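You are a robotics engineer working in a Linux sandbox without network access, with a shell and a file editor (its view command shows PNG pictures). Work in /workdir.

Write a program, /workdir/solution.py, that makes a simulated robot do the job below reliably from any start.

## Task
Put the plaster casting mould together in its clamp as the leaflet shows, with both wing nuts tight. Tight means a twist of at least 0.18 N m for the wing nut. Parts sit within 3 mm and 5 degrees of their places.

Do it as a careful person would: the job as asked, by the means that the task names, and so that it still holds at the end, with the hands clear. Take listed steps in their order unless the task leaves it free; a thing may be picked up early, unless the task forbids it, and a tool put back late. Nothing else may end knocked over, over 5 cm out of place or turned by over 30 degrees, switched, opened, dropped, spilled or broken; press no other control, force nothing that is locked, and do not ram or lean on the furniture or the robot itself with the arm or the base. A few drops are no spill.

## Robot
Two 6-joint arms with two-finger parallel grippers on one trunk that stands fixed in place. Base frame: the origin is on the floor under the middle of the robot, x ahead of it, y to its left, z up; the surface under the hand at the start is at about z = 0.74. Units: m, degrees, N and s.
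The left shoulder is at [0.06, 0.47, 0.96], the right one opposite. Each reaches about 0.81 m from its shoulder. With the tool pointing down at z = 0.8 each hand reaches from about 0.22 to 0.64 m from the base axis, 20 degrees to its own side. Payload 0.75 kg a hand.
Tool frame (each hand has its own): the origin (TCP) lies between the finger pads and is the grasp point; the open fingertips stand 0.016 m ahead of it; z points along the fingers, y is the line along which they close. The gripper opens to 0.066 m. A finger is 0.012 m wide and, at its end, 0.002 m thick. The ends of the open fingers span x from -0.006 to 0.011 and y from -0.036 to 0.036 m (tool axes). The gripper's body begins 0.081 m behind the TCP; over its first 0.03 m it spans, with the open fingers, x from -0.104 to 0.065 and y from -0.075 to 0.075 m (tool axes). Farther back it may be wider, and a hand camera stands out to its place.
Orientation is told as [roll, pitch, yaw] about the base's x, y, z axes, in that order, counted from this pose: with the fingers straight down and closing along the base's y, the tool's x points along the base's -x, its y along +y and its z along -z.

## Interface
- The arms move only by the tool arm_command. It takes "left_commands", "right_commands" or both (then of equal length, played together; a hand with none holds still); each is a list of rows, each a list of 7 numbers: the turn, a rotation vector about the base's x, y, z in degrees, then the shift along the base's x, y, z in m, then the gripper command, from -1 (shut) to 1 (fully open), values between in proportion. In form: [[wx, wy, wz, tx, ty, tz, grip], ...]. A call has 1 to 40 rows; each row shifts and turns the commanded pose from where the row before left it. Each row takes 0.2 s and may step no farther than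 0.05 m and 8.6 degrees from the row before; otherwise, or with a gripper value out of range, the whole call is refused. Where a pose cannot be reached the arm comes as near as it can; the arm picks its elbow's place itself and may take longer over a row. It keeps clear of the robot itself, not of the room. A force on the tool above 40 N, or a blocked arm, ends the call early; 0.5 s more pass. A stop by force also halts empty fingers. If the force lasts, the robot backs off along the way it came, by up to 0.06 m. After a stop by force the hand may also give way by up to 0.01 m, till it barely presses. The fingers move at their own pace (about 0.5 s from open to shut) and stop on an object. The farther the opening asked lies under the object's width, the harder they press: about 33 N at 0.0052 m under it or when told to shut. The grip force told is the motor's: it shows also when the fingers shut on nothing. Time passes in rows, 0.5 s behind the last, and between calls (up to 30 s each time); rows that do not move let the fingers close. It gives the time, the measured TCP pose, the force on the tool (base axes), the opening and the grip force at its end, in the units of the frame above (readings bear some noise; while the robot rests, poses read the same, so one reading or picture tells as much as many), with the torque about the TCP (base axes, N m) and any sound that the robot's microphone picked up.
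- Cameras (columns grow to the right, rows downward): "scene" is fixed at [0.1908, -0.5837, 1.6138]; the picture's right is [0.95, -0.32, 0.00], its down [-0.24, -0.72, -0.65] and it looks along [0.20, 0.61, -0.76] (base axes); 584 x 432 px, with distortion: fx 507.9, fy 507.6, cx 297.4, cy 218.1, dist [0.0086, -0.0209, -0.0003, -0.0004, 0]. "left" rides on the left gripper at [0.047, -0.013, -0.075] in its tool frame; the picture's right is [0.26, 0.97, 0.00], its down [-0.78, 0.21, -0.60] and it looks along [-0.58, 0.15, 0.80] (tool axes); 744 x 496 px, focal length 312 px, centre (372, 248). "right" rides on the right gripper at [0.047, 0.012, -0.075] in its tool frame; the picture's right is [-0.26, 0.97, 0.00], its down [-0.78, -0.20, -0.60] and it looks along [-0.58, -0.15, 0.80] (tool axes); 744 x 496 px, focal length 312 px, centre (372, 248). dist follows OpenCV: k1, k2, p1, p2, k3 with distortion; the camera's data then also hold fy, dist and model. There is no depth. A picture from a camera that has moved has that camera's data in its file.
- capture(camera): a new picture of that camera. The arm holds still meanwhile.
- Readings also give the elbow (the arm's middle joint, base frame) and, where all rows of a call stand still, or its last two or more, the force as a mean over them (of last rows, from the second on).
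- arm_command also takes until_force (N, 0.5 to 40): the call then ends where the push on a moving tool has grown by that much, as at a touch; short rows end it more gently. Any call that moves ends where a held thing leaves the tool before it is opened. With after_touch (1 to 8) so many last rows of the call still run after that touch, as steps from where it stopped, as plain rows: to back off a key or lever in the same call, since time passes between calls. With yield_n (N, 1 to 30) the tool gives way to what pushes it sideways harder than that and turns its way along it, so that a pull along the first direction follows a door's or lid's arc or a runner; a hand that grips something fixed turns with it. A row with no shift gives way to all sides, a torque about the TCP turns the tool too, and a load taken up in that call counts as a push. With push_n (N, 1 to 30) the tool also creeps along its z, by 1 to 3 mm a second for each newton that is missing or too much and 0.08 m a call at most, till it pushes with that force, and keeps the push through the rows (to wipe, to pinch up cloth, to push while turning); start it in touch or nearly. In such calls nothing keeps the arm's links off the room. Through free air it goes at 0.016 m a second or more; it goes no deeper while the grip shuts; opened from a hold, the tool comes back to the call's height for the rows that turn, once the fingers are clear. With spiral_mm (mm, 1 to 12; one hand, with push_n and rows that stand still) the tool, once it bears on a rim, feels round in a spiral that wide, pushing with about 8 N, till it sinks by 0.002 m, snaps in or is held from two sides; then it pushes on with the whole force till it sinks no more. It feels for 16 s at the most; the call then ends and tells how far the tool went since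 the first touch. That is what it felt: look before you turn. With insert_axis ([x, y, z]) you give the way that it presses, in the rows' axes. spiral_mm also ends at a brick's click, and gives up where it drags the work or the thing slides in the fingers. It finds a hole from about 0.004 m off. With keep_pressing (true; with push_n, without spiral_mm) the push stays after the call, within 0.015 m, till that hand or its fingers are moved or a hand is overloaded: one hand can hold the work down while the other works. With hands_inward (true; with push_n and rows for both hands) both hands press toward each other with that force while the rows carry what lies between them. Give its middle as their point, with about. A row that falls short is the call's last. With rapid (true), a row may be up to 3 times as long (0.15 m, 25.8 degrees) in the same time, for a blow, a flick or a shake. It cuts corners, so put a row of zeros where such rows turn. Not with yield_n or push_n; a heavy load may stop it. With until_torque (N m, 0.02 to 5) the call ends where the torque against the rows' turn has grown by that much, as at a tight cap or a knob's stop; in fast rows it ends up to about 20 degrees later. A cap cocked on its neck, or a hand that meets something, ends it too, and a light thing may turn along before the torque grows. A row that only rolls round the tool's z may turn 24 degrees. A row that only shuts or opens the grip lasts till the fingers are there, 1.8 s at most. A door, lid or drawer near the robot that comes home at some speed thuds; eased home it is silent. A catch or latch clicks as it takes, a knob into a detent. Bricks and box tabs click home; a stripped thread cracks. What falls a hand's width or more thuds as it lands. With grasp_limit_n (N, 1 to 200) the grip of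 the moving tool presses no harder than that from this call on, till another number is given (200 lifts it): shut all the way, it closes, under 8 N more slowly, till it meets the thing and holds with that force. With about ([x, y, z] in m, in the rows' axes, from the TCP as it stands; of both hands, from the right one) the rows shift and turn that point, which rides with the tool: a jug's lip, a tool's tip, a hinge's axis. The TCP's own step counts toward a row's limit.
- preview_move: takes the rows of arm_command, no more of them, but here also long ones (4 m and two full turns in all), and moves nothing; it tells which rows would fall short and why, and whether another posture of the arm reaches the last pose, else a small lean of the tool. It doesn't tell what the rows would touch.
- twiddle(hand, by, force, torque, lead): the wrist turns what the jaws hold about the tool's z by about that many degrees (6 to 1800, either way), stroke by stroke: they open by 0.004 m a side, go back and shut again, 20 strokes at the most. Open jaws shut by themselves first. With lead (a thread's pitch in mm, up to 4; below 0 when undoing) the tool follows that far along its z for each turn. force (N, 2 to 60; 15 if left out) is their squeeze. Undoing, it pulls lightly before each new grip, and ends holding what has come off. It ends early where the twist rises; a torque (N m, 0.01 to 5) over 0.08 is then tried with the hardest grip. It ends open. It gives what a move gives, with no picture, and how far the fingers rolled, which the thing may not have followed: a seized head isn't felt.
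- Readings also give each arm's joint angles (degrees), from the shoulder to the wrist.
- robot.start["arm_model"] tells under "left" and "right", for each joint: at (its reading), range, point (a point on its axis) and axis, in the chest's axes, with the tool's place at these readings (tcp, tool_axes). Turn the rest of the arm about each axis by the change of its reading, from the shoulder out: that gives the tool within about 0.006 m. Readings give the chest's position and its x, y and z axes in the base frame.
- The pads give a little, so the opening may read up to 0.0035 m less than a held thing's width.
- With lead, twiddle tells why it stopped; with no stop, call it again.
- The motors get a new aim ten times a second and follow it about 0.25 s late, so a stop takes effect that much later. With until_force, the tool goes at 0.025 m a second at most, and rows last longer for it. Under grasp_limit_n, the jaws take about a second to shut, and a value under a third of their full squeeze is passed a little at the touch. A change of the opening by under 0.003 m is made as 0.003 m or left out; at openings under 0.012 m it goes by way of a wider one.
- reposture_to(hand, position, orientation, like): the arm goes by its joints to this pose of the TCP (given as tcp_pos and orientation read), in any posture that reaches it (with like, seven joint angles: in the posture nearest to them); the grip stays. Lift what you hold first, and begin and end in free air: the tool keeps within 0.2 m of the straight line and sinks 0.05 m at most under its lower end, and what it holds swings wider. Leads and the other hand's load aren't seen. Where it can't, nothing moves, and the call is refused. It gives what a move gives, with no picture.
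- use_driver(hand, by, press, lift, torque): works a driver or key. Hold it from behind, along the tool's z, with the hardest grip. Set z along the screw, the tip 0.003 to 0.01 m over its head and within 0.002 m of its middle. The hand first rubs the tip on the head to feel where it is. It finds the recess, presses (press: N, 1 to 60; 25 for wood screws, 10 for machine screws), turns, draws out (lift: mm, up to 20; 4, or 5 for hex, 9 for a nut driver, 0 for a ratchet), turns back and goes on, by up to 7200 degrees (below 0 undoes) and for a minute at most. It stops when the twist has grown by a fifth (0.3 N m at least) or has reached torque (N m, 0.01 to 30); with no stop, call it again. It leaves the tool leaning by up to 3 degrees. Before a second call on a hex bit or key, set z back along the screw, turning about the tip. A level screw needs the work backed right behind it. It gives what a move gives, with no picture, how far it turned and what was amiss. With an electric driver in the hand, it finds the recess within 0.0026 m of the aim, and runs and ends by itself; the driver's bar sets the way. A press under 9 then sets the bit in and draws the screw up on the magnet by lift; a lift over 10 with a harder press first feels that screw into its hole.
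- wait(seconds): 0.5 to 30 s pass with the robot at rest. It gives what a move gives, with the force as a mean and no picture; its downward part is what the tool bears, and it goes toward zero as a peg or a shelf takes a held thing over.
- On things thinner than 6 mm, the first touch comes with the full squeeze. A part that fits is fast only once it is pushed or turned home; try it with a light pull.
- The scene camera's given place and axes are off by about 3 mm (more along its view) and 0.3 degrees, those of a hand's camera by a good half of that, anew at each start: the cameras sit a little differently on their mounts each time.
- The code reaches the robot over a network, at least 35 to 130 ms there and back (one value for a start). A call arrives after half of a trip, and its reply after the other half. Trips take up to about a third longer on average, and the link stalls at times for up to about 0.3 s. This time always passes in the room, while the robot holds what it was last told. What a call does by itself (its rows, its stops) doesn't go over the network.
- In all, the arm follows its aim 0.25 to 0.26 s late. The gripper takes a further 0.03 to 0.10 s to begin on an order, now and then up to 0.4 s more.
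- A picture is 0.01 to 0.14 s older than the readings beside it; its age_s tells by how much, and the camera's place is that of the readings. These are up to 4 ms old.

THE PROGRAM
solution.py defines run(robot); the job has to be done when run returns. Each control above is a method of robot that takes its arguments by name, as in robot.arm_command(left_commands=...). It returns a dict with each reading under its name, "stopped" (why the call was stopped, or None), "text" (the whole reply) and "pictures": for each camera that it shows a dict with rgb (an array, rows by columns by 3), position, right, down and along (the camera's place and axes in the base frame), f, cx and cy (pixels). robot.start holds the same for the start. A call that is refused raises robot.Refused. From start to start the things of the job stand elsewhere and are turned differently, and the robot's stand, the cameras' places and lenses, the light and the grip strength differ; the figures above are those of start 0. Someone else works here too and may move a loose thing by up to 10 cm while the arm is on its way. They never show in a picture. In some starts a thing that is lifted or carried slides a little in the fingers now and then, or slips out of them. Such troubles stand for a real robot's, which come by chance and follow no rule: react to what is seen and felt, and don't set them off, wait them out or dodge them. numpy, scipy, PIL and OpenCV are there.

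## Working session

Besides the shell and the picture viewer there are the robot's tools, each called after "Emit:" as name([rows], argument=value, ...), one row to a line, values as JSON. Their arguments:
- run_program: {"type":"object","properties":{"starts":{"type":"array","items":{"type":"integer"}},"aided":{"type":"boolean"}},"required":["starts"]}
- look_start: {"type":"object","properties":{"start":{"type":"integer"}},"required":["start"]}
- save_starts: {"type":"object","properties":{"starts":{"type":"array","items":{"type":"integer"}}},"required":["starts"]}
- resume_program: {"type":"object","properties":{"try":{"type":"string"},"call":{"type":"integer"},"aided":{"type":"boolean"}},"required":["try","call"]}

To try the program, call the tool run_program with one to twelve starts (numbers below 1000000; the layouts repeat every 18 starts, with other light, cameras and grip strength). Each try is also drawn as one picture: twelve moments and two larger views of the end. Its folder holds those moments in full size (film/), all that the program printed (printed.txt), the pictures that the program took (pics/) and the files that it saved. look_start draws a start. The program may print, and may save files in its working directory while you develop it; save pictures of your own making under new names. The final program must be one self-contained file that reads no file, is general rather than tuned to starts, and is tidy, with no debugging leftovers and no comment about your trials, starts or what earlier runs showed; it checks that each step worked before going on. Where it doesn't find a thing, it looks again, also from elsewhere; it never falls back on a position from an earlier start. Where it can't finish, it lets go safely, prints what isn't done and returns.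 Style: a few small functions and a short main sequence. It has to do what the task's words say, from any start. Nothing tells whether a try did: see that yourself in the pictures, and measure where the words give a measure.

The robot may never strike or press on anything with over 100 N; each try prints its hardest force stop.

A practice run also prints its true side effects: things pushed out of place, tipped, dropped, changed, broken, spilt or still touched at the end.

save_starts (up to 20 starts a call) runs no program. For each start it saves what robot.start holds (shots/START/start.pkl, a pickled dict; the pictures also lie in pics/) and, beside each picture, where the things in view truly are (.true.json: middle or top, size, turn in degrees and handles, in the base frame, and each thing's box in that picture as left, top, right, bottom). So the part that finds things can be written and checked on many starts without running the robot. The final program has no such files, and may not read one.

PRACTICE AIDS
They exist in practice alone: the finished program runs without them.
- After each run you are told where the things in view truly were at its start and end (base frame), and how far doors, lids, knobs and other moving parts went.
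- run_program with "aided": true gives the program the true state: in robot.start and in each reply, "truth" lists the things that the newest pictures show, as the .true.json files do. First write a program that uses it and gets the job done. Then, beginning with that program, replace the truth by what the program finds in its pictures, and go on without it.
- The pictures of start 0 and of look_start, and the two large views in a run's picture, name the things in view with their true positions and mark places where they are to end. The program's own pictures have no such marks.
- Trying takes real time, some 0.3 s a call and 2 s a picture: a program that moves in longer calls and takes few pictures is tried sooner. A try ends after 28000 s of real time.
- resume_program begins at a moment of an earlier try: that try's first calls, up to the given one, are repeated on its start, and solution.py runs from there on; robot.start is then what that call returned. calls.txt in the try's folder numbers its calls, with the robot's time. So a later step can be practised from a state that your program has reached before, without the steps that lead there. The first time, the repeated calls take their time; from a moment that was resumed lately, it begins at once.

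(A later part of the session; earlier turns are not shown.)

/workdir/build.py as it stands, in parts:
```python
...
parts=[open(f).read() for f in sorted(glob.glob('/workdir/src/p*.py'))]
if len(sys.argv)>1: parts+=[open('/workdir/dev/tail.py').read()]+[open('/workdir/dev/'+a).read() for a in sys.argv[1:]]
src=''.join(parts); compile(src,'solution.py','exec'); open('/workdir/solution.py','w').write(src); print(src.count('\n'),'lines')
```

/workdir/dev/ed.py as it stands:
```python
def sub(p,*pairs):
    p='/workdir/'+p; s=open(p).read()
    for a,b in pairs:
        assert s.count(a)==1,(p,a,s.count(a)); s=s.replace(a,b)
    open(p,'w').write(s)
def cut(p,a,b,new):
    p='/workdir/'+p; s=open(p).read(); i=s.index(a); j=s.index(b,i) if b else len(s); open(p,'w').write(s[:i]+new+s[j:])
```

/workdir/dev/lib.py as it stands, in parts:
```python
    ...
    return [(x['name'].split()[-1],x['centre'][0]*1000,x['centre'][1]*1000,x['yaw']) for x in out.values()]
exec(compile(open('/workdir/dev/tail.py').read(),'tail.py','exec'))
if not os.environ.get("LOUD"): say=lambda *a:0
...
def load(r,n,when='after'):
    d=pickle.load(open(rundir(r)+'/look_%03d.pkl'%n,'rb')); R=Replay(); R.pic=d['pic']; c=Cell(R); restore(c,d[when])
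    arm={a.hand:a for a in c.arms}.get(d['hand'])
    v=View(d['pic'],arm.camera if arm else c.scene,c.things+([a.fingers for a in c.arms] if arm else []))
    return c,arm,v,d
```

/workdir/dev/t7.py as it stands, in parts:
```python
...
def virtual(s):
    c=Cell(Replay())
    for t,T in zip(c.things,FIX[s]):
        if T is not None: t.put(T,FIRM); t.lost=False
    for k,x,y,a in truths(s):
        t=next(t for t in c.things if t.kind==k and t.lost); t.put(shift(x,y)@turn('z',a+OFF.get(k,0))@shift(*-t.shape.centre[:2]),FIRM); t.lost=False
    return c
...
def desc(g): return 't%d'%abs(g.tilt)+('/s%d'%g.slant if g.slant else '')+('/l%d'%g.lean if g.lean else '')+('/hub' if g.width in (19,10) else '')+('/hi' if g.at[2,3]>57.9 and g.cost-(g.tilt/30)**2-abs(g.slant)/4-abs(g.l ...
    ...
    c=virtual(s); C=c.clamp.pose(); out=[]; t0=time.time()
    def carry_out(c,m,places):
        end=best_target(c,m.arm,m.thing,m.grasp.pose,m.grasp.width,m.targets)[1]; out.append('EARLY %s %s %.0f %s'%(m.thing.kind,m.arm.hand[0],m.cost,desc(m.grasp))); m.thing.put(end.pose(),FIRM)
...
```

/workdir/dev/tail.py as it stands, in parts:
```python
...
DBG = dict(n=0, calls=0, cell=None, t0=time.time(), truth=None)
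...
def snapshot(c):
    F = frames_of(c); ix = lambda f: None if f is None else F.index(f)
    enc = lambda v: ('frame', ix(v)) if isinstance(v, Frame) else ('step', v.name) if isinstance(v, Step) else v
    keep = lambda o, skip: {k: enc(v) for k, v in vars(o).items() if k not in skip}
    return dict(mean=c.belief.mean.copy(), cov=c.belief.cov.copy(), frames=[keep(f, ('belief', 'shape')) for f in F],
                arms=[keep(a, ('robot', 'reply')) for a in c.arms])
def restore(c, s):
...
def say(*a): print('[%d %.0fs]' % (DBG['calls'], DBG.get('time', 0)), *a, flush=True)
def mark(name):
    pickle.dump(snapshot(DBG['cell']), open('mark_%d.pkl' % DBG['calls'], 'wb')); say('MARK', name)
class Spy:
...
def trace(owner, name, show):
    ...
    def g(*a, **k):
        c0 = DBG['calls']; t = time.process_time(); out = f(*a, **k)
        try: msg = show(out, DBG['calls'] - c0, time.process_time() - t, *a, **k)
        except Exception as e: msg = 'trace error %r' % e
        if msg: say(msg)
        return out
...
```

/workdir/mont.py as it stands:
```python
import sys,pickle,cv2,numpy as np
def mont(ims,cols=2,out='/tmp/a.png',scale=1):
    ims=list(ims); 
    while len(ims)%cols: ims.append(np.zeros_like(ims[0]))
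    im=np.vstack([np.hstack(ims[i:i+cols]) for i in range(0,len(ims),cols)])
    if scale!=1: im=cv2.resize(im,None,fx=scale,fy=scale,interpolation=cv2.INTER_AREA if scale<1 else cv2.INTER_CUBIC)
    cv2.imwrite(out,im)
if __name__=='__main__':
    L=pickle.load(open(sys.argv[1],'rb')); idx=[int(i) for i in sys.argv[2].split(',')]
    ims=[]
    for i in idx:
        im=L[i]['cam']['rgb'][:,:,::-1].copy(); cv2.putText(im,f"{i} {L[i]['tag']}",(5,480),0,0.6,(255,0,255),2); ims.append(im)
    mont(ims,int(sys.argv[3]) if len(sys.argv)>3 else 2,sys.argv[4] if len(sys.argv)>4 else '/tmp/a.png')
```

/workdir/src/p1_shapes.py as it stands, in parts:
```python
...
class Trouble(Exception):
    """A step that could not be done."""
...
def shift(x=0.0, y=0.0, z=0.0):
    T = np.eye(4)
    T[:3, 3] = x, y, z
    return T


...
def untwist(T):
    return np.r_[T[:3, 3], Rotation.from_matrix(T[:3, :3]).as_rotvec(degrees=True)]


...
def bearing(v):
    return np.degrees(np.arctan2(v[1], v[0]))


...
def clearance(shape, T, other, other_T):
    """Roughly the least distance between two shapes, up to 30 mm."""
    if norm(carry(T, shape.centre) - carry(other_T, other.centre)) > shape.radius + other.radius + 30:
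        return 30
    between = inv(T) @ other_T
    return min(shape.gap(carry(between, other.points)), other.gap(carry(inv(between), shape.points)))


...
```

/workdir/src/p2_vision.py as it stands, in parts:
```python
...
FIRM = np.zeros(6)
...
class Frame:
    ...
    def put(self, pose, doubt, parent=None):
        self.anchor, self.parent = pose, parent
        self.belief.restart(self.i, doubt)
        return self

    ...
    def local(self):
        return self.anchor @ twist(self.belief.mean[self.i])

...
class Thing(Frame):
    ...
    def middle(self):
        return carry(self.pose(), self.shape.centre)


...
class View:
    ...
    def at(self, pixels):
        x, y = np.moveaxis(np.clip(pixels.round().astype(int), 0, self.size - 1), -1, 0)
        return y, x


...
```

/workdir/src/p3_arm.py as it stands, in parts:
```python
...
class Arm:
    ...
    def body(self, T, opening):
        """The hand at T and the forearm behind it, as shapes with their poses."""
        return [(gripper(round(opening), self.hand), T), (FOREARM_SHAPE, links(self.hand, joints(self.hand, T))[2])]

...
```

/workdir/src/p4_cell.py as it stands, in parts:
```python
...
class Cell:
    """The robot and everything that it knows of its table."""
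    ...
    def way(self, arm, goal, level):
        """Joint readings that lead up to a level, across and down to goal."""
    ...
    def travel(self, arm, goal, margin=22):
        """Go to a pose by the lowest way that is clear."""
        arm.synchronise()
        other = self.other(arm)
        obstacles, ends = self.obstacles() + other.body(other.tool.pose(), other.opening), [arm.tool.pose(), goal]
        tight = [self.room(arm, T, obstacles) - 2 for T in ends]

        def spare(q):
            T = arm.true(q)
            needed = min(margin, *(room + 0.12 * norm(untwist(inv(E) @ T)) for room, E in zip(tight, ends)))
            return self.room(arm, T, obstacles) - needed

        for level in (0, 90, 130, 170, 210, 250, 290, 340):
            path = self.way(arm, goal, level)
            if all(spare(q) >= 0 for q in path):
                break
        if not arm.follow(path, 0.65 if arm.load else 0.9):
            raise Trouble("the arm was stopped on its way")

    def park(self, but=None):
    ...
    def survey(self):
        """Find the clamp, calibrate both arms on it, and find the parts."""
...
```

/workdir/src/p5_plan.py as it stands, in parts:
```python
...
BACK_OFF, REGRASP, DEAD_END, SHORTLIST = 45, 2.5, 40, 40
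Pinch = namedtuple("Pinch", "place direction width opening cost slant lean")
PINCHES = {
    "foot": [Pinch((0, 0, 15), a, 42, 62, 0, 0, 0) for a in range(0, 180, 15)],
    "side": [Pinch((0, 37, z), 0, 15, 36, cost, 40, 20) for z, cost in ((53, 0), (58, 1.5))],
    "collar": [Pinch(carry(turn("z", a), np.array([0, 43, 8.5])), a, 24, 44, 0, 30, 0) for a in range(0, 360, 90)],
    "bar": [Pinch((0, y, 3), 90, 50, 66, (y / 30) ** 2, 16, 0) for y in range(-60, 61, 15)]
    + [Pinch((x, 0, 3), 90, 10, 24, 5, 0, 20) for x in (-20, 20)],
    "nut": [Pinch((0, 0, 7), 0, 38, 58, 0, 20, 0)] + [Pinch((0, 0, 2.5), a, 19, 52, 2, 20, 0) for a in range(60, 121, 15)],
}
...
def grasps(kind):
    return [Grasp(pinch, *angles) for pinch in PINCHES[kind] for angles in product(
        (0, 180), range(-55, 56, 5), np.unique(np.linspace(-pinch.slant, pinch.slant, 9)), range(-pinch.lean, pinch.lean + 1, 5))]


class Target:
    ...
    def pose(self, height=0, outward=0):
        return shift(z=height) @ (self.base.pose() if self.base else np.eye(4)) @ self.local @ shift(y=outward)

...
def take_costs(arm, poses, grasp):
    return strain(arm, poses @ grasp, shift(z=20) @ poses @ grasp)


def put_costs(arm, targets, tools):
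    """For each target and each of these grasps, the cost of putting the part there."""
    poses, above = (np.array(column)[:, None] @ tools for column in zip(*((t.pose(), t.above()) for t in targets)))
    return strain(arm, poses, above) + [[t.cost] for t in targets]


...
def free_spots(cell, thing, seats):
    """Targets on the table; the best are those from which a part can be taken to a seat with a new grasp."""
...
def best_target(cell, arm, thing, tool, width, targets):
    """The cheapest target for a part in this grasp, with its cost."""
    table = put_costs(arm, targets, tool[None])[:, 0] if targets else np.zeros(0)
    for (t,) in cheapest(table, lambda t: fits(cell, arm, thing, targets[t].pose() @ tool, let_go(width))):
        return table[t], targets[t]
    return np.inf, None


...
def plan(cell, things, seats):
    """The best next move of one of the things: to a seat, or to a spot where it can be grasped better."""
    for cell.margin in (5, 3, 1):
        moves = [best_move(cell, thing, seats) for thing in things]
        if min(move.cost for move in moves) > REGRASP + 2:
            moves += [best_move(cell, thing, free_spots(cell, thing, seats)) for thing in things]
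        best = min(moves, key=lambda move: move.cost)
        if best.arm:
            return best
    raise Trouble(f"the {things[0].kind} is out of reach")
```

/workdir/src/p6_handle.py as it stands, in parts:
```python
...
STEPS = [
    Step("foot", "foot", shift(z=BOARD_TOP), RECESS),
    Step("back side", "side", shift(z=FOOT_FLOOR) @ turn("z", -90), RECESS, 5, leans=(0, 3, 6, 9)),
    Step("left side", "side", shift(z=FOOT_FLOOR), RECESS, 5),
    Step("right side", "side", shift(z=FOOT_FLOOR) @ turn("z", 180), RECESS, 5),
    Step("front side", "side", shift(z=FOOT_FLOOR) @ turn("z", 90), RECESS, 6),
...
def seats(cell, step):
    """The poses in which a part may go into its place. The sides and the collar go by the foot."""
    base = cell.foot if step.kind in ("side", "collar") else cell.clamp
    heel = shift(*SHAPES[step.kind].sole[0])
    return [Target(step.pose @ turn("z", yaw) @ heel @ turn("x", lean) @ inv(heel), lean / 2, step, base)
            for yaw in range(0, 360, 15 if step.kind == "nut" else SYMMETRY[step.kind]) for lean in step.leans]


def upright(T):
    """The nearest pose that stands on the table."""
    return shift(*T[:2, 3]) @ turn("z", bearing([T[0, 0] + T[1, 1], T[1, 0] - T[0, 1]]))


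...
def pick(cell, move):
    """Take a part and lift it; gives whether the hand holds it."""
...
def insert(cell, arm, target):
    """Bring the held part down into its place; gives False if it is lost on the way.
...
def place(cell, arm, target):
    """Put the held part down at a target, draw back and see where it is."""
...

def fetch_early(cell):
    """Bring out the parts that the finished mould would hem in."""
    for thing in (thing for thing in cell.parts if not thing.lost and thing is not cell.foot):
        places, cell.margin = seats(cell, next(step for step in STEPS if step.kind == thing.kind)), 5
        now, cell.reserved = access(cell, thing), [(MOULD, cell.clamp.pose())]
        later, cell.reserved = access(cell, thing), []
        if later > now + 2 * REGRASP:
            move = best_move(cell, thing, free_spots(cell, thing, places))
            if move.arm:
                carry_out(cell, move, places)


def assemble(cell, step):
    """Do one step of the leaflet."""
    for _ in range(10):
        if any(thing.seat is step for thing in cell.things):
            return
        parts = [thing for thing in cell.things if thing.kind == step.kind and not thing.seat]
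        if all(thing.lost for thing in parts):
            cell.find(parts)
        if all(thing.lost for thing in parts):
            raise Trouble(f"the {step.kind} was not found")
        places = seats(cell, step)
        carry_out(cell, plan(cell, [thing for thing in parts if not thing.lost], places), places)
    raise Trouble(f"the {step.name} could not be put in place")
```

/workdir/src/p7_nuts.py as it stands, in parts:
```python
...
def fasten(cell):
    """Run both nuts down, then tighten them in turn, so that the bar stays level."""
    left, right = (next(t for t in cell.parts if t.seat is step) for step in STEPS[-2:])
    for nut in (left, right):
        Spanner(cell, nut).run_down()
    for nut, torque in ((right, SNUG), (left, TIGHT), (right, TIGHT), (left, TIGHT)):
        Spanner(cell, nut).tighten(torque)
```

View /tmp/a.png

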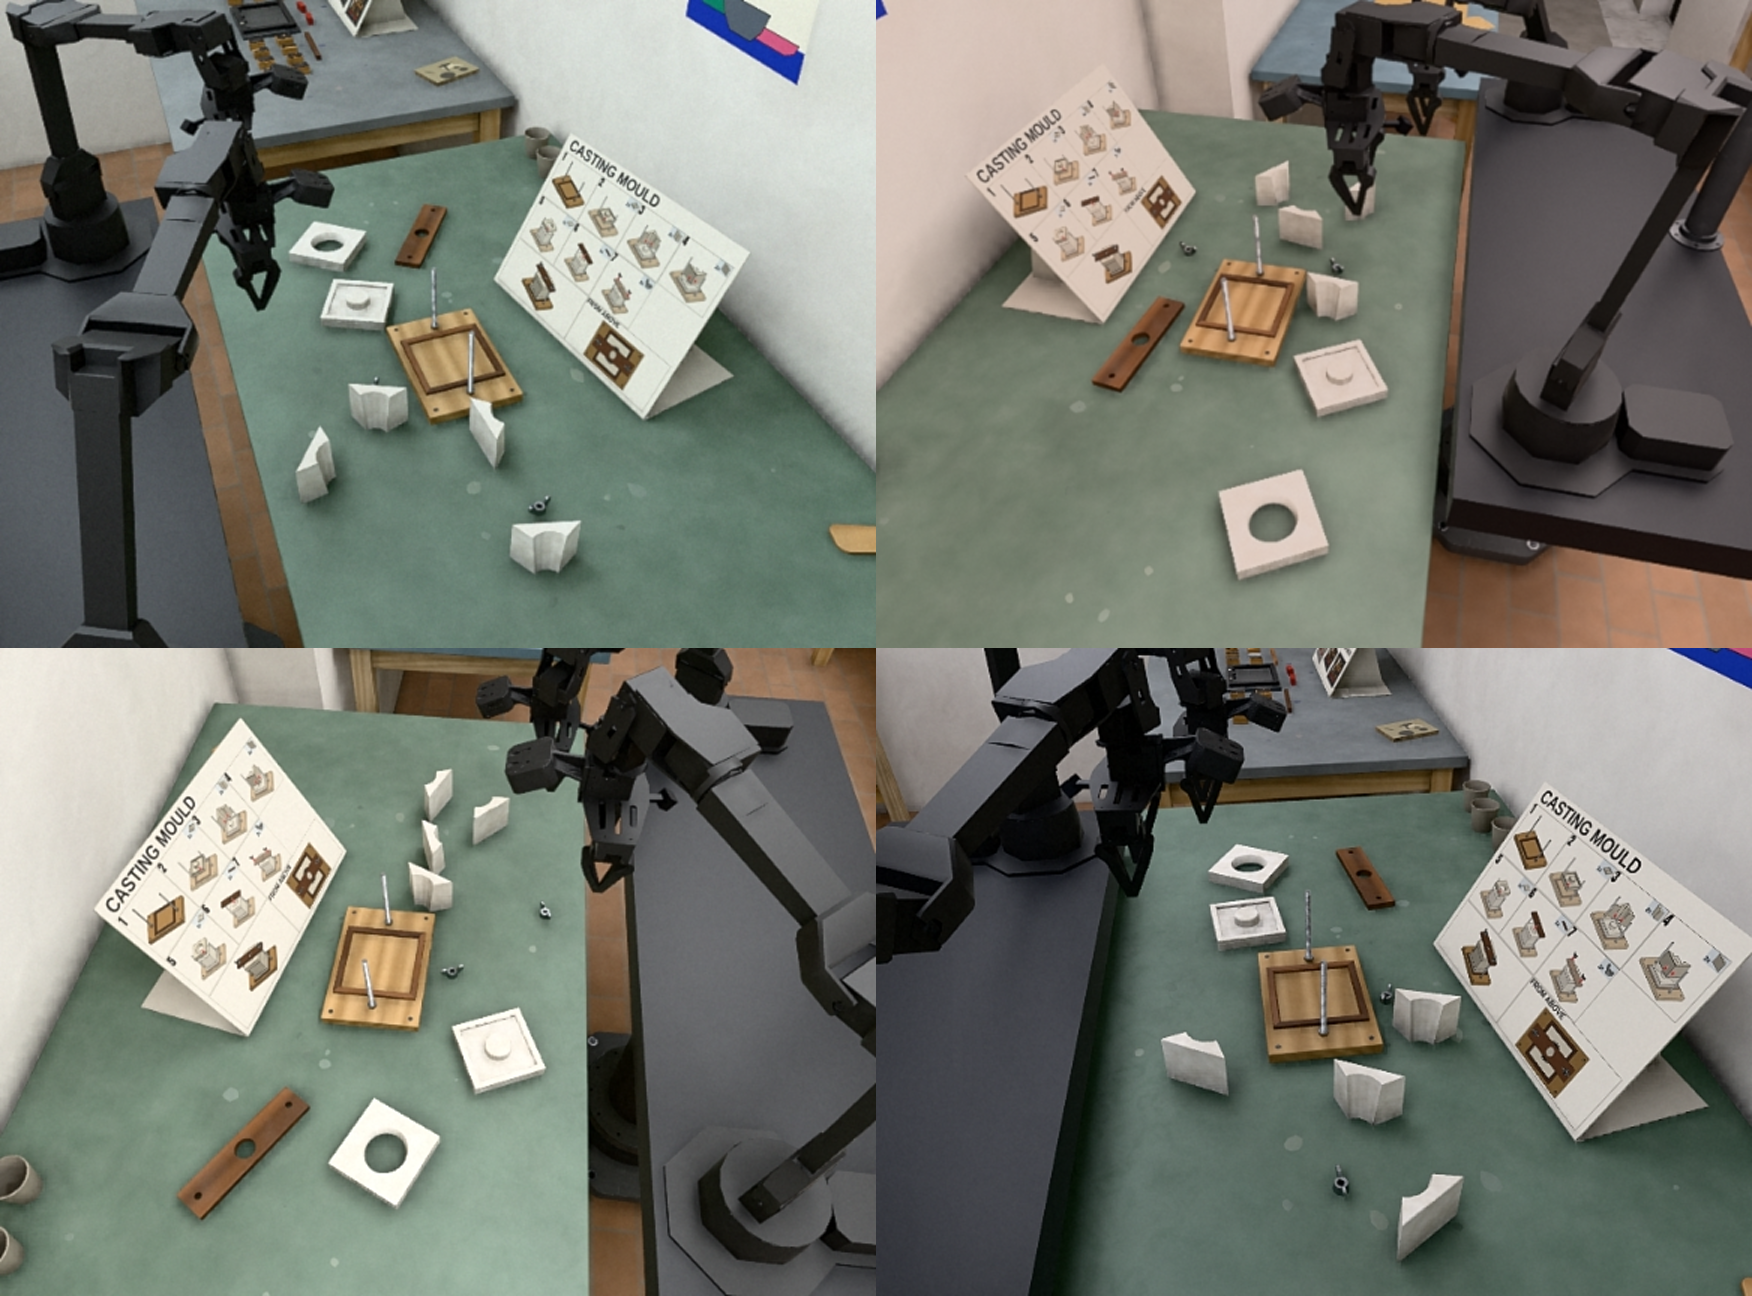

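```bash
cd /workdir/dev; sed -i 's/leans=(0, 3, 6, 9)/leans=range(0, 16, 3)/' ../src/p6_handle.py; cat > /tmp/d.py <<'EOF'
import sys; sys.path.insert(0,'/workdir/dev')
from t7 import *
import lib
def worst(c,a,th,T,op): return min((round(float(clearance(*b,t.shape,t.pose())),1),t.kind,back,k) for back in (5,45) for k,b in enumerate(a.body(T@shift(z=-back),op)) for t in c.things if t is not th)
PINCHES['nut']=[p._replace(lean=20) for p in PINCHES['nut']]
for L,xy in ((4,(692,111)),(10,(590,94))):
  c=virtual(L); th=min(c.parts,key=lambda t:norm(t.middle()[:2]-xy)); G=grasps('nut'); print(L,c.clamp.pose()[:3,3],untwist(th.pose()))
  for a in c.arms[:1]:
    tb=take_costs(a,th.pose(),np.array([g.pose for g in G]))+[g.cost for g in G]
    r=[(worst(c,a,th,th.pose()@G[g].pose,G[g].opening),desc(G[g]),round(bearing(G[g].at[:,0])),round(float(tb[g]),1),(th.pose()@G[g].pose)[:3,2].round(2).tolist()) for g in np.flatnonzero(np.isfinite(tb))]
    print(a.hand,len(r)); [print('  ',x) for x in sorted(r,reverse=True)[:8]]; [print(' c',x) for x in sorted([x for x in r if x[0][0]>5],key=lambda x:x[3])[:4]]
c=virtual(1); c.foot.put(STEPS[0].pose,FIRM,c.clamp).seat=STEPS[0]
th=c.things[5]; S=seats(c,STEPS[1]); firm=[g for g in grasps('side') if g.firm]
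for a in c.arms[:1]:
  tb=put_costs(a,S,np.array([g.pose for g in firm]))+[g.cost for g in firm]
  r=[(worst(c,a,th,S[s].pose()@firm[g].pose,27),int(s),desc(firm[g]),round(float(tb[s,g]),1)) for s,g in np.argwhere(np.isfinite(tb))]
  [print('  ',x) for x in sorted([x for x in r if x[0][0]>5],key=lambda x:x[3])[:8]]
EOF
python /tmp/d.py
```

```text
4 [534.7 251.8   0. ] [ 692.  111.    0.   -0.   -0. -108.]
left 753
   ((14.6, 'clamp', 5, 0), 't45/s20/l-20/hub', 60, 16.7, [0.51, -0.55, -0.66])
   ((14.6, 'clamp', 5, 0), 't45/s-10/l-20/hub', 90, 14.2, [0.51, -0.55, -0.66])
   ((14.4, 'clamp', 5, 0), 't45/s5/l-20/hub', 75, 13.0, [0.51, -0.55, -0.66])
   ((13.5, 'clamp', 5, 0), 't45/s20/l-15/hub', 60, 15.1, [0.54, -0.49, -0.68])
   ((13.3, 'clamp', 5, 0), 't45/s-10/l-15/hub', 90, 12.6, [0.54, -0.49, -0.68])
   ((13.1, 'clamp', 5, 0), 't45/s5/l-15/hub', 75, 11.3, [0.54, -0.49, -0.68])
   ((11.5, 'clamp', 5, 0), 't50/s20/l-20/hub', 60, 18.0, [0.57, -0.55, -0.6])
   ((11.5, 'clamp', 5, 0), 't50/s-10/l-20/hub', 90, 15.5, [0.57, -0.55, -0.6])
 c ((8.8, 'clamp', 5, 0), 't45/l-5/hub', 75, 6.7, [0.56, -0.44, -0.7])
 c ((7.5, 'clamp', 5, 0), 't45/s5/l5/hub', 60, 8.0, [0.56, -0.44, -0.7])
 c ((8.1, 'clamp', 5, 0), 't45/l10/hub', 60, 8.4, [0.56, -0.44, -0.7])
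 c ((7.6, 'clamp', 5, 0), 't45/s-10/l5/hub', 75, 9.2, [0.56, -0.44, -0.7])
10 [486.9 105.8   0. ] [590.  94.   0.   0.   0. 149.]
left 3413
   ((11.1, 'side', 5, 0), 't30/s15/l-20', 180, 12.1, [0.4, -0.42, -0.81])
   ((11.0, 'side', 5, 0), 't25/s15/l-20', 180, 11.5, [0.32, -0.41, -0.85])
   ((10.7, 'side', 5, 0), 't20/s15/l-20', 180, 11.1, [0.24, -0.4, -0.88])
   ((10.7, 'clamp', 5, 0), 't20/s20/l-20', 180, 12.4, [0.27, -0.38, -0.88])
   ((10.5, 'side', 5, 0), 't20/s5/l-20', 180, 8.6, [0.17, -0.44, -0.88])
   ((10.5, 'side', 5, 0), 't20/s10/l-20', 180, 9.9, [0.2, -0.42, -0.88])
   ((10.4, 'clamp', 5, 0), 't25/s20/l-20', 180, 12.8, [0.36, -0.38, -0.85])
   ((10.2, 'side', 5, 0), 't15/s20/l-20', 180, 12.1, [0.19, -0.37, -0.91])
 c ((6.4, 'clamp', 5, 0), 't20/l-15', 180, 5.6, [0.17, -0.38, -0.91])
 c ((5.9, 'clamp', 5, 0), 't25/l-15', 180, 6.0, [0.24, -0.42, -0.88])
 c ((5.6, 'clamp', 5, 0), 't20/s10/l-10', 180, 6.5, [0.26, -0.27, -0.93])
 c ((5.2, 'clamp', 5, 0), 't25/s10/l-10', 180, 6.8, [0.34, -0.3, -0.89])
   ((6.6, 'clamp', 5, 0), 4, 't30/l-5', 10.1)
   ((8.0, 'clamp', 5, 0), 5, 't30', 10.3)
   ((12.0, 'clamp', 5, 0), 4, 't25/l-5', 10.7)
   ((7.3, 'clamp', 5, 0), 5, 't30/l-5', 11.0)
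   ((12.9, 'clamp', 5, 0), 5, 't25/l-5', 11.2)
   ((5.1, 'clamp', 5, 0), 5, 't35/hi', 11.4)
   ((10.4, 'clamp', 5, 0), 4, 't30/l-5/hi', 11.6)
   ((11.1, 'clamp', 5, 0), 5, 't30/hi', 11.7)
```

```bash
cd /workdir/dev; python - <<'EOF'
from ed import *
sub('src/p5_plan.py',('''"nut": [Pinch((0, 0, 7), 0, 38, 58, 0, 20, 0)] + [Pinch((0, 0, 2.5), a, 19, 52, 2, 20, 0) for a in range(60, 121, 15)],''',
'''"nut": [Pinch((0, 0, 7), 0, 38, 58, 0, 20, 15)] + [Pinch((0, 0, 2.5), a, 19, 52, 2, 0, 10) for a in range(60, 121, 5)],'''),
('''        if best.arm:
            return best''','''        if best.cost < DEAD_END:
            return best'''))
sub('src/p6_handle.py',('''            if move.arm:
''','''            if move.cost < DEAD_END:
'''))
EOF
(python t7.py 0 1 2 3 4 5 6 7 8 > /tmp/p1.txt 2>&1 &  python t7.py 9 10 11 12 13 14 15 16 17 > /tmp/p2.txt 2>&1; wait); cat /tmp/p1.txt /tmp/p2.txt
```

```text
0 [490.  -2.] f l 2 t25 | s r 4 t35 | s* r 4 t5 | s l 1 t15 | s* r 7 t25/l5 | s r 1 t15 | s* l 11 t20/l-20 | s l 1 t15 | c l 1 t15 | b l 2 t25 | n l 4 t30/hub | n r 0 t10 13s
1 [580.  50.] f l 3 t35 | s l 11 t30/l-5 L12 | s* r 4 t5 | s l 1 t25 | s* r 7 t0 | s l 5 t50 | s* r 6 t20 | s l 2 t20 | c l 2 t30 | b l 4 t40 | n l 1 t20 | n r 2 t35 13s
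2 [488.  -1.] f l 1 t15 | s r 3 t35 | s r 4 t40 | s r 2 t10 | s* l 6 t35 | s l 1 t15 | c l 1 t15 | b l 2 t25 | n* r 3 t0 | n l 0 t10 | n r 1 t15 6s
3 [537. -56.] f* l 5 t5 | f r 2 t30 | s r 4 t35/l-5 | s r 3 t35 | s r 1 t15 | s r 1 t15 | c l 3 t40 | b* l 14 t20/l-10/hub | b r 2 t30 | n r 3 t35 | n r 3 t25/hub 4s
4 [535. 252.] EARLY nut l 10 t45/l-5/hub | f l 0 t5 | s l 1 t15 | s l 2 t15 | s* r 4 t10 | s l 1 t15 | s* r 4 t15 | s l 1 t15 | c l 0 t5 | b l 8 t0/l5/hub | n l 0 t5 | n l 0 t5 7s
5 [487.   1.] f l 1 t15 | s r 3 t35 | s l 1 t15 | s r 1 t15 | s* r 6 t40 | s l 1 t15 | c l 2 t15 | b l 2 t25 | n r 4 t40 | n r 0 t5 4s
6 [482.  -4.] f l 1 t15 | s r 3 t35 | s r 3 t40 | s r 1 t10 | s* r 12 t55/s-10/l5 | s r 1 t10 | c l 1 t15 | b* l 14 t40/s16 | b l 2 t25 | n l 0 t5 | n r 0 t10 5s
7 [585.  92.] f l 2 t20 | s* r 11 t5 | s l 8 t30/l-5 L6 | s* r 4 t0 | s l 1 t20 | s l 3 t40 | s* r 4 t5 | s l 1 t20 | c l 1 t20 | b* l 12 t40/s-12 | b l 3 t35 | n l 1 t15 | n l 4 t40 18s
8 [525. -42.] f r 1 t15 | s r 4 t30/l5 | s r 3 t35 | s r 2 t15 | s* r 10 t25/l15 | s r 1 t15 | c l 2 t35 | b l 5 t45 | n r 3 t35 | n r 1 t10 4s
9 [ 481. -101.] f r 0 t5 | s r 1 t15 | s r 1 t10 | s r 0 t5 | s r 1 t10 | c l 3 t40 | b l 5 t45 | n r 1 t20 | n r 0 t5 5s
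10 [487. 106.] EARLY side l 7 t45 | EARLY nut l 9 t20/l-15 | f l 0 t0 | s l 1 t15 | s l 2 t0 | s* r 3 t5 | s l 0 t10 | s* r 4 t10 | s l 0 t5 | c l 0 t5 | b l 0 t5 | n l 0 t5 | n r 2 t25 10s
11 [487.   4.] EARLY side r 16 t55/s-20/hi | f l 1 t15 | s r 4 t35 | s l 1 t15 | s r 1 t15 | s r 1 t15 | c l 1 t15 | b l 2 t25 | n r 4 t40 | n r 1 t10 4s
12 [541. -47.] f r 2 t35 | s r 6 t35/l-5 | s r 4 t40 | s r 2 t15 | s* r 10 t20/l-15 | s r 1 t15 | c l 3 t40 | b* l 5 t15 | b r 2 t30 | n l 1 t25 | n r 1 t10 10s
13 [485. 103.] f l 0 t0 | s l 1 t15 | s* r 3 t5 | s l 0 t5 | s* r 3 t0 | s l 0 t10 | s* r 6 t35 | s l 0 t5 | c l 0 t5 | b l 1 t20 | n l 1 t25 | n r 1 t25 9s
14 [497. 149.] f l 0 t5 | s* r 3 t5 | s l 0 t5 | s* r 3 t5 | s l 0 t5 | s* r 3 t15 | s l 0 t5 | s* l 15 t20/s10/l20 | s l 0 t5 | c l 0 t5 | b l 0 t5 | n l 0 t5 | n l 1 t10 12s
15 [535. 100.] EARLY side l 11 t55/s10 | f l 1 t10 | s l 2 t30 | s* r 3 t5 | s l 0 t5 | s* r 4 t5 | s l 1 t25 | s* r 3 t5 | s l 1 t15 | c l 0 t5 | b l 1 t20 | n l 3 t40 | n r 2 t35 9s
16 [489. 151.] f l 0 t5 | s l 0 t5 | s l 4 t40 | s* r 3 t5 | s l 0 t0 | s* r 7 t50 | s l 0 t5 | c l 0 t5 | b l 0 t5 | n l 4 t25/hub | n r 4 t35/hub 5s
17 [538.  48.] f l 1 t20 | s l 5 t35/l5 | s* r 3 t0 | s l 1 t15 | s r 3 t40 | s* r 5 t25 | s l 1 t15 | c l 1 t15 | b l 2 t30 | n l 1 t25 | n r 2 t25 12s
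```

```bash
cd /workdir/dev; cat > ../src/p8_main.py <<'EOF'


# ---------------------------------------------------------------- the job

def withdraw(cell):
    """Put down whatever is held and take both hands out of the way."""
    for action in (set_down, Cell.park):
        try:
            action(cell)
        except Trouble as trouble:
            print(f"While withdrawing, {trouble}.")


def run(robot):
    cell = Cell(robot)
    try:
        cell.survey()
        fetch_early(cell)
        for step in STEPS:
            assemble(cell, step)
        fasten(cell)
        print("The mould is together and both wing nuts are tight.")
    except Trouble as trouble:
        missing = [step.name for step in STEPS if not seated(cell, step)]
        print(f"Stopped: {trouble}. Not done: {', '.join(missing + ['tightening'])}.")
    withdraw(cell)
EOF
python - <<'EOF'
from ed import *
cut('src/p6_handle.py','def carry_out(','def fetch_early','''def set_down(cell):
    """Put whatever is held on a free spot of the table."""
    for arm in cell.arms:
        if arm.load:
            spots = free_spots(cell, arm.load, seats(cell, next_step(cell, arm.load)))
            target = best_target(cell, arm, arm.load, inv(arm.load.local()), arm.width, spots)[1]
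            if target is None:
                raise Trouble(f"there is no place to put the {arm.load.kind}")
            place(cell, arm, target)


def carry_out(cell, move):
    """Pick a part and put it at the best target for the way that it then lies in the hand, or else on the table."""
    arm, thing = move.arm, move.thing
    try:
        if pick(cell, move):
            target = best_target(cell, arm, thing, inv(thing.local()), arm.width, move.targets)[1]
            if target:
                place(cell, arm, target)
    except Trouble as trouble:
        print(f"Trying again, since {trouble}.")
    set_down(cell)


''')
sub('src/p6_handle.py',
('''def upright(T):''','''def seated(cell, step):
    """The part that is in a step's place, if any."""
    return next((thing for thing in cell.parts if thing.seat is step), None)


def next_step(cell, thing):
    return next(step for step in STEPS if step.kind == thing.kind and not seated(cell, step))


def upright(T):'''),
('''        places, cell.margin = seats(cell, next(step for step in STEPS if step.kind == thing.kind)), 5
        now, cell.reserved''','''        cell.margin = 5
        now, cell.reserved'''),
('free_spots(cell, thing, places))','free_spots(cell, thing, seats(cell, next_step(cell, thing))))'),
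('carry_out(cell, move, places)','carry_out(cell, move)'),
('''        if any(thing.seat is step for thing in cell.things):''','''        if seated(cell, step):'''),
('''        places = seats(cell, step)
        carry_out(cell, plan(cell, [thing for thing in parts if not thing.lost], places), places)''','''        carry_out(cell, plan(cell, [thing for thing in parts if not thing.lost], seats(cell, step)))'''))
sub('src/p7_nuts.py',('(next(t for t in cell.parts if t.seat is step) for step in STEPS[-2:])','(seated(cell, step) for step in STEPS[-2:])'))
sub('dev/t7.py',('def carry_out(c,m,places)','def carry_out(c,m)'))
sub('dev/tail.py',("keep(a, ('robot', 'reply'))","keep(a, ('robot', 'reply', 'view'))"))
EOF
cat > full.py <<'EOF'
_run = run
trace(Cell, '__init__', lambda o, n, t, c, r: DBG.update(cell=c))
trace(Cell, 'survey', lambda o, n, t, c: mark('surveyed'))
trace(Spanner, 'run_down', lambda o, n, t, s: mark('down'))
def run(robot):
    try: _run(Spy(robot))
    except Exception: print(traceback.format_exc())
    mark('end'); say('real %.0f cpu %.0f' % (time.time() - DBG['t0'], time.process_time()))
EOF
python - <<'EOF'
from ed import *
sub('src/p4_cell.py',('''            if all(spare(q) >= 0 for q in path):
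                break
''','''            if all(spare(q) >= 0 for q in path):
                break
        else:
            print("NO CLEAR WAY", arm.hand, tight, [round(spare(q)) for q in path])
'''))
EOF
cd ..; python build.py full.py
```

```text
1511 lines
```

Emit:
run_program(starts=[1,4,9], aided=true)

```text
start 1: the program ran to its end; ended at 381 s after 211 calls; force stops 5, the hardest at 45 N; side effects: none; picture: runs/023_start1/film.png
truly, at the start (base frame, m): mould foot middle [0.481, 0.252, 0.754], turned 154.0 degrees; mould side middle [0.579, -0.137, 0.775], turned -86.0 degrees; mould side middle [0.432, -0.034, 0.775], turned 154.0 degrees; mould side middle [0.567, -0.354, 0.775], turned 164.0 degrees; mould side middle [0.323, -0.118, 0.775], turned -125.0 degrees; pouring collar middle [0.476, 0.444, 0.751], turned 51.0 degrees; clamp bar middle [0.661, 0.426, 0.746], turned 56.0 degrees; wing nut middle [0.597, -0.271, 0.75], turned 16.0 degrees; wing nut middle [0.445, 0.037, 0.75], turned 45.0 degrees
truly, at the end (base frame, m): mould foot middle [0.481, 0.252, 0.754], turned 154.0 degrees; mould side middle [0.579, -0.137, 0.775], turned -86.0 degrees; mould side middle [0.432, -0.034, 0.775], turned 154.0 degrees; mould side middle [0.567, -0.354, 0.775], turned 164.0 degrees; mould side middle [0.323, -0.118, 0.775], turned -125.0 degrees; pouring collar middle [0.504, 0.498, 0.751], turned 52.0 degrees; clamp bar middle [0.661, 0.426, 0.746], turned 56.0 degrees; wing nut middle [0.597, -0.271, 0.75], turned 16.0 degrees
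 0.  -0.1] 0.3s
[151 288s]   settle 10 calls miss [-1.6  0.8 -4.7] max 2.4 q [  6.  55.  64. -15.  93. -26.]
[152 289s] STOPPED stopped in row 1 (left hand): the force on the tool passed its limit at 40 N (the readings are from after the stop); the commanded pose is now the measured one
[153 290s] NOT HOLDING w 0.0
[153 290s] PICK False w 0.0
[156 296s] look 39 scene cl82 le82 fo91 co? ba86 si96 si96 si94 si92 nu82 nu?48  4.0s
[156 296s] PLAN foot at [497.  484.3  14.5] left t35 s0 l0 w42 cost 2.4 seat margin 5 0.1s
[158 306s] look 40 left le82 fo58 co? ba65 nu? jump [-0.3  0.1  0.6 -0.   0.1  0.1] 0.4s
[160 308s]   settle 2 calls miss [ 0.8 -0.6  0.9] max 1.2 q [  7.  55.  61. -15.  96. -28.]
[161 308s] look 41 left le82 fo63 co? nu? jump [-0.6 -0.3 -0.1  0.1  0.1 -0.1] 0.3s
[167 314s]   settle 6 calls miss [-1.2  0.8 -4. ] max 2.0 q [  6.  54.  65. -15.  92. -27.]
[169 317s] NOT HOLDING w 0.0
[169 317s] PICK False w 0.0
[171 322s] look 42 scene cl82 le82 fo90 co? ba87 si97 si96 si96 si93 nu83 nu?46  4.3s
[171 322s] PLAN foot at [508.1 499.5  14.5] left t35 s0 l0 w42 cost 2.4 seat margin 5 0.2s
[173 332s] look 43 left le82 fo57 co? ba52 nu? jump [-0.2  0.1  0.1 -0.   0.   0.1] 0.4s
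[175 335s]   settle 2 calls miss [-0.4  0.5 -0.3] max 0.7 q [  5.  57.  56. -15.  98. -29.]
[176 335s] look 44 left le82 fo62 co? nu? jump [-0.4 -0.5  0.1  0.2  0.2  0. ] 0.3s
[186 345s] STOPPED stopped in row 1 (left hand): the force on the tool passed its limit at 40 N (the readings are from after the stop); the commanded pose is now the measured one
[189 347s]   settle 13 calls miss [-1.7  1.4 -4.5] max 2.8 q [  5.  56.  61. -16.  94. -28.]
[191 350s] NOT HOLDING w 0.0
[191 350s] PICK False w 0.0
[194 356s] look 45 scene cl82 le82 fo91 co? ba84 si97 si96 si95 si93 nu80 nu51  0.4s
[194 356s] PLAN foot at [508.  499.3  14.5] left t35 s0 l0 w42 cost 2.4 seat margin 5 0.1s
[196 362s] look 46 left le82 fo56 co? ba55 jump [-0.2  0.   0.2 -0.1  0.   0. ] 0.4s
[197 364s]   settle 1 calls miss [-1.4  1.7  1.5] max 2.3 q [  5.  58.  55. -15.  98. -29.]
[198 364s] look 47 left le82 fo58 co? jump [-0.1  0.2  0.2  0.1  0.  -0.1] 0.3s
[208 373s]   settle 10 calls miss [-1.3  0.2 -4.1] max 2.0 q [  4.  57.  60. -16.  94. -28.]
[210 376s] NOT HOLDING w 0.0
[210 376s] PICK False w 0.0
Stopped: the foot could not be put in place. Not done: foot, back side, left side, right side, front side, collar, bar, left wing nut, right wing nut, tightening.
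[211 381s] MARK end
[211 381s] real 400 cpu 76

start 4: the program ran to its end; ended at 505 s after 310 calls; force stops 0; side effects: mould bar is still touched; picture: runs/023_start4/film.png
truly, at the start (base frame, m): mould foot middle [0.351, 0.371, 0.754], turned -149.0 degrees; mould side middle [0.571, -0.103, 0.775], turned 55.0 degrees; mould side middle [0.397, 0.222, 0.775], turned -6.0 degrees; mould side middle [0.486, 0.025, 0.775], turned 168.0 degrees; mould side middle [0.385, -0.091, 0.775], turned 62.0 degrees; pouring collar middle [0.39, 0.63, 0.751], turned -61.0 degrees; clamp bar middle [0.683, 0.358, 0.746], turned 83.0 degrees; wing nut middle [0.692, 0.111, 0.75], turned 162.0 degrees; wing nut middle [0.405, 0.107, 0.75], turned 135.0 degrees
truly, at the end (base frame, m): mould foot middle [0.535, 0.251, 0.772], turned -180.0 degrees; mould side middle [0.505, 0.25, 0.807], turned -90.0 degrees; mould side middle [0.535, 0.28, 0.807], turned -180.0 degrees; mould side middle [0.566, 0.25, 0.807], turned 90.0 degrees; mould side middle [0.535, 0.22, 0.807], turned 0.0 degrees; pouring collar middle [0.535, 0.249, 0.847], turned 180.0 degrees; clamp bar middle [0.179, 0.257, 1.083], turned 116.0 degrees; wing nut middle [0.699, 0.118, 0.75], turned 146.0 degrees; wing nut middle [0.405, 0.107, 0.75], turned 135.0 degrees
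63s] look 119 right cl74 le79 fo95 co63 ba92 si73 si38 nu88 jump [-0.2 -0.3  0.4 -0.2  0.  -0.2] 0.9s
[281 463s]   held w 24.8 sc 0.6295566 [ 2.6 43.  27.5  1.9 -4.9  1.8] off [-0.1 -1.2 15.1] rot [ 0.5 -0.  -0.2] err [-0.6  4.5  0.1]
[286 468s]   settle 5 calls miss [ 0.6 -0.4  3.2] max 1.4 q [ 31.  32.  80.  -8.  68. -57.]
[288 470s] look 120 left cl99 le79 fo42 co96 jump [-0.6  0.4  0.8  0.1  0.1  0.1] 0.7s
[289 470s] look 121 right cl74 le79 fo96 co56 ba93 si94 si93 nu89 jump [-0.8  0.4  0.5 -0.  -0.   0.1] 1.0s
[289 470s]   held w 24.8 sc 0.5585427 [ 2.7 42.8 27.9  2.4 -4.8  1.7] off [ 2.  -0.2  3.6] rot [ 0.3 -0.1 -0.2] err [0.4 3.4 0.6]
[291 472s] look 122 left cl95 le79 fo44 co97 jump [ 0.   0.7  0.8 -0.  -0.1  0. ] 0.5s
[292 472s] look 123 right cl72 le79 fo96 co76 ba93 si87 si85 nu88 jump [-0.3 -0.1  0.2 -0.   0.  -0. ] 0.9s
[292 472s]   held w 24.8 sc 0.7606064 [ 2.8 42.8 28.1  2.5 -4.5  1.6] off [0.7 0.1 0.4] rot [ 0.3 -0.2  0.1] err [1.  3.6 0.4]
[294 474s] look 124 left cl98 le79 fo46 co96 jump [-0.3  0.8  0.5 -0.  -0.1  0.1] 0.5s
[295 474s] look 125 right cl70 le79 fo96 co79 ba94 si85 si84 nu86 jump [-0.2  0.   0.1 -0.   0.  -0. ] 0.9s
[295 474s]   held w 24.8 sc 0.79002845 [ 2.9 42.8 28.2  2.6 -4.1  1.6] off [ 0.7 -0.   0.2] rot [ 0.3 -0.   0.1] err [0.2 3.5 0.2]
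[298 479s] look 126 left cl98 le79 fo95 co96 ba85 jump [ 0.3  0.6  1.  -0.  -0.1 -0.1] 0.7s
[299 479s] look 127 right cl70 le79 fo96 co71 ba93 si83 nu87 jump [-0.1  0.1  0.2  0.  -0.1  0. ] 0.9s
[299 479s] PLACED collar off [ 0.2  0.7 -0.  -0.   0.  89.9] score 0.7124932
[299 479s] MARK placed
[299 479s] PLAN bar at [681.8 361.6   6. ] left t0 s0 l5 w10 cost 7.9 seat margin 5 1.2s
[302 490s] look 128 left cl56 le79 ba79 nu88 jump [ 1.   0.7 -0.   0.  -0.   0.1] 0.4s
[303 492s]   settle 1 calls miss [ 0.3  1.3 -1. ] max 1.4 q [ 12.  64.  37.  -2.  73. -87.]
[304 492s] look 129 left le79 ba68 nu71 jump [-0.8  0.4  1.3  0.  -0.  -0.1] 0.5s
[306 494s]   settle 2 calls miss [ 0.1 -1.1  1.9] max 1.3 q [ 11.  68.  34.  -2.  73. -87.]
[309 496s] look 130 left le79 ba46 nu67 jump [-0.5  0.8  0.6  0.1  0.   0.1] 0.4s
[309 496s]   held w 9.0 sc 0.4604868 [  2.1  20.2  18.9   3.4   3.8 -89.9] err [-0.   4.6 -1.9]
[309 496s] PICK True w 9.0 in hand [-1.4  0.5 -2.2 -0.4  0.2  0. ] score 0.4604868
Stopped: there is no place to put the bar. Not done: bar, left wing nut, right wing nut, tightening.
While withdrawing, there is no place to put the bar.
[310 505s] MARK end
[310 505s] real 740 cpu 134

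start 9: the program ran to its end; ended at 442 s after 243 calls; force stops 0; side effects: mould bar is still touched; picture: runs/023_start9/film.png
truly, at the start (base frame, m): mould foot middle [0.341, 0.043, 0.754], turned 2.0 degrees; mould side middle [0.352, -0.139, 0.775], turned 28.0 degrees; mould side middle [0.419, -0.396, 0.775], turned 16.0 degrees; mould side middle [0.395, -0.333, 0.775], turned 0.0 degrees; mould side middle [0.583, -0.178, 0.775], turned 83.0 degrees; pouring collar middle [0.368, 0.212, 0.751], turned -16.0 degrees; clamp bar middle [0.627, 0.239, 0.746], turned 48.0 degrees; wing nut middle [0.592, -0.347, 0.75], turned -160.0 degrees; wing nut middle [0.589, -0.409, 0.75], turned -126.0 degrees
truly, at the end (base frame, m): mould foot middle [0.485, -0.101, 0.772], turned 0.0 degrees; mould side middle [0.486, -0.071, 0.807], turned -180.0 degrees; mould side middle [0.486, -0.132, 0.807], turned 0.0 degrees; mould side middle [0.456, -0.101, 0.807], turned -90.0 degrees; mould side middle [0.516, -0.101, 0.807], turned 90.0 degrees; pouring collar middle [0.487, -0.102, 0.847], turned 90.0 degrees; clamp bar middle [0.174, 0.23, 1.084], turned -63.0 degrees; wing nut middle [0.592, -0.347, 0.75], turned -160.0 degrees; wing nut middle [0.589, -0.409, 0.75], turned -126.0 degrees
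s] look 94 right cl87 le82 fo86 co93 si90 jump [-0.1 -0.2 -0.1  0.1 -0.   0. ] 0.8s
[214 399s]   held w 23.9 sc 0.9310345 [-11.  -42.7  27.8  28.  -33.1 -91.5] off [-1.2  2.5 12.3] rot [ 0.5  0.6 -0.2] err [0.7 1.2 0.3]
[215 401s]   settle 1 calls miss [-0.3 -0.4 -3.5] max 1.4 q [ 48.  55.  45.  31.  54. 120.]
[216 401s] look 95 left le82 co72 jump [-1.2 -0.4  0.  -0.   0.1  0. ] 0.5s
[217 401s] look 96 right cl86 le82 fo88 co96 si45 jump [-0.  -0.3 -0.1  0.  -0.   0. ] 0.8s
[217 401s]   held w 23.9 sc 0.9615541 [-11.  -42.7  27.8  28.  -33.2 -91.5] off [ 1.4  0.2 18.8] rot [0.  0.  0.2] err [ 1.3  1.  -0.2]
[220 405s]   settle 3 calls miss [ 0.5  0.9 -0.5] max 1.2 q [ 48.  55.  46.  32.  52. 118.]
[222 407s] look 97 left le82 co64 jump [-1.6  0.  -0.1 -0.1  0.1  0.1] 0.5s
[223 407s] look 98 right cl89 le82 fo88 co98 si86 jump [-0.3 -0.4 -0.2  0.  -0.   0. ] 0.6s
[223 407s]   held w 23.8 sc 0.97652173 [-10.6 -42.8  27.7  28.5 -33.6 -91.1] off [0.2 2.2 0.3] rot [ 0.8  0.1 -0.2] err [1.3 0.6 0.3]
[225 409s] look 99 left cl96 le82 co69 jump [ 0.1 -1.9  0.1 -0.1  0.  -0.1] 0.4s
[226 409s] look 100 right cl86 le82 fo90 co94 jump [-0.2 -0.   0.   0.   0.   0. ] 0.8s
[226 409s]   held w 23.8 sc 0.936317 [-11.1 -42.7  27.8  28.4 -33.6 -91.3] off [ 1.8 -1.8  1. ] rot [-0.4 -0.   0.5] err [ 0.2 -1.4  1. ]
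[229 414s] look 101 left cl94 le82 fo4 co99 jump [-1.3  0.5  0.3 -0.3  0.1  0. ] 0.6s
[230 414s] look 102 right cl80 le82 fo84 co96 ba80 si91 jump [-0.1 -0.2  0.   0.1 -0.   0. ] 0.8s
[230 414s] PLACED collar off [  -2.1    0.4    0.    -0.    -0.  -179.9] score 0.9620795
[230 414s] MARK placed
[230 414s] PLAN bar at [628.1 233.7   6. ] left t-20 s0 l0 w50 cost 4.8 SPOT margin 5 0.9s
[233 425s] look 103 left le82 ba77 jump [-0.5 -0.9  0.4 -0.  -0.2  0. ] 0.2s
[235 428s]   settle 2 calls miss [-0.8  1.1  1.7] max 1.5 q [ 30.  65.  37. -19.  75.  82.]
[236 428s] look 104 left le82 ba72 jump [-0.4 -0.1  0.7 -0.1  0.  -0. ] 0.2s
[239 431s]   settle 3 calls miss [ 0.1 -1.2  2. ] max 1.4 q [ 29.  68.  37. -19.  74.  82.]
[242 434s] look 105 left le82 ba69 jump [-0.5  0.5 -0.1  0.  -0.   0. ] 0.2s
[242 434s]   held w 49.4 sc 0.692677 [ -8.8  -0.2  23.3 -15.3  16.6 -89. ] err [ 2.5 -3.8  0.5]
[242 434s] PICK True w 49.4 in hand [ 0.1  0.1 -2.5  0.8  0.3 -0.2] score 0.692677
Stopped: there is no place to put the bar. Not done: bar, left wing nut, right wing nut, tightening.
While withdrawing, there is no place to put the bar.
[243 442s] MARK end
[243 442s] real 614 cpu 118
```

```bash
ls /workdir/runs | tail -4
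```

```text
022_start0
023_start1
023_start4
023_start9
```

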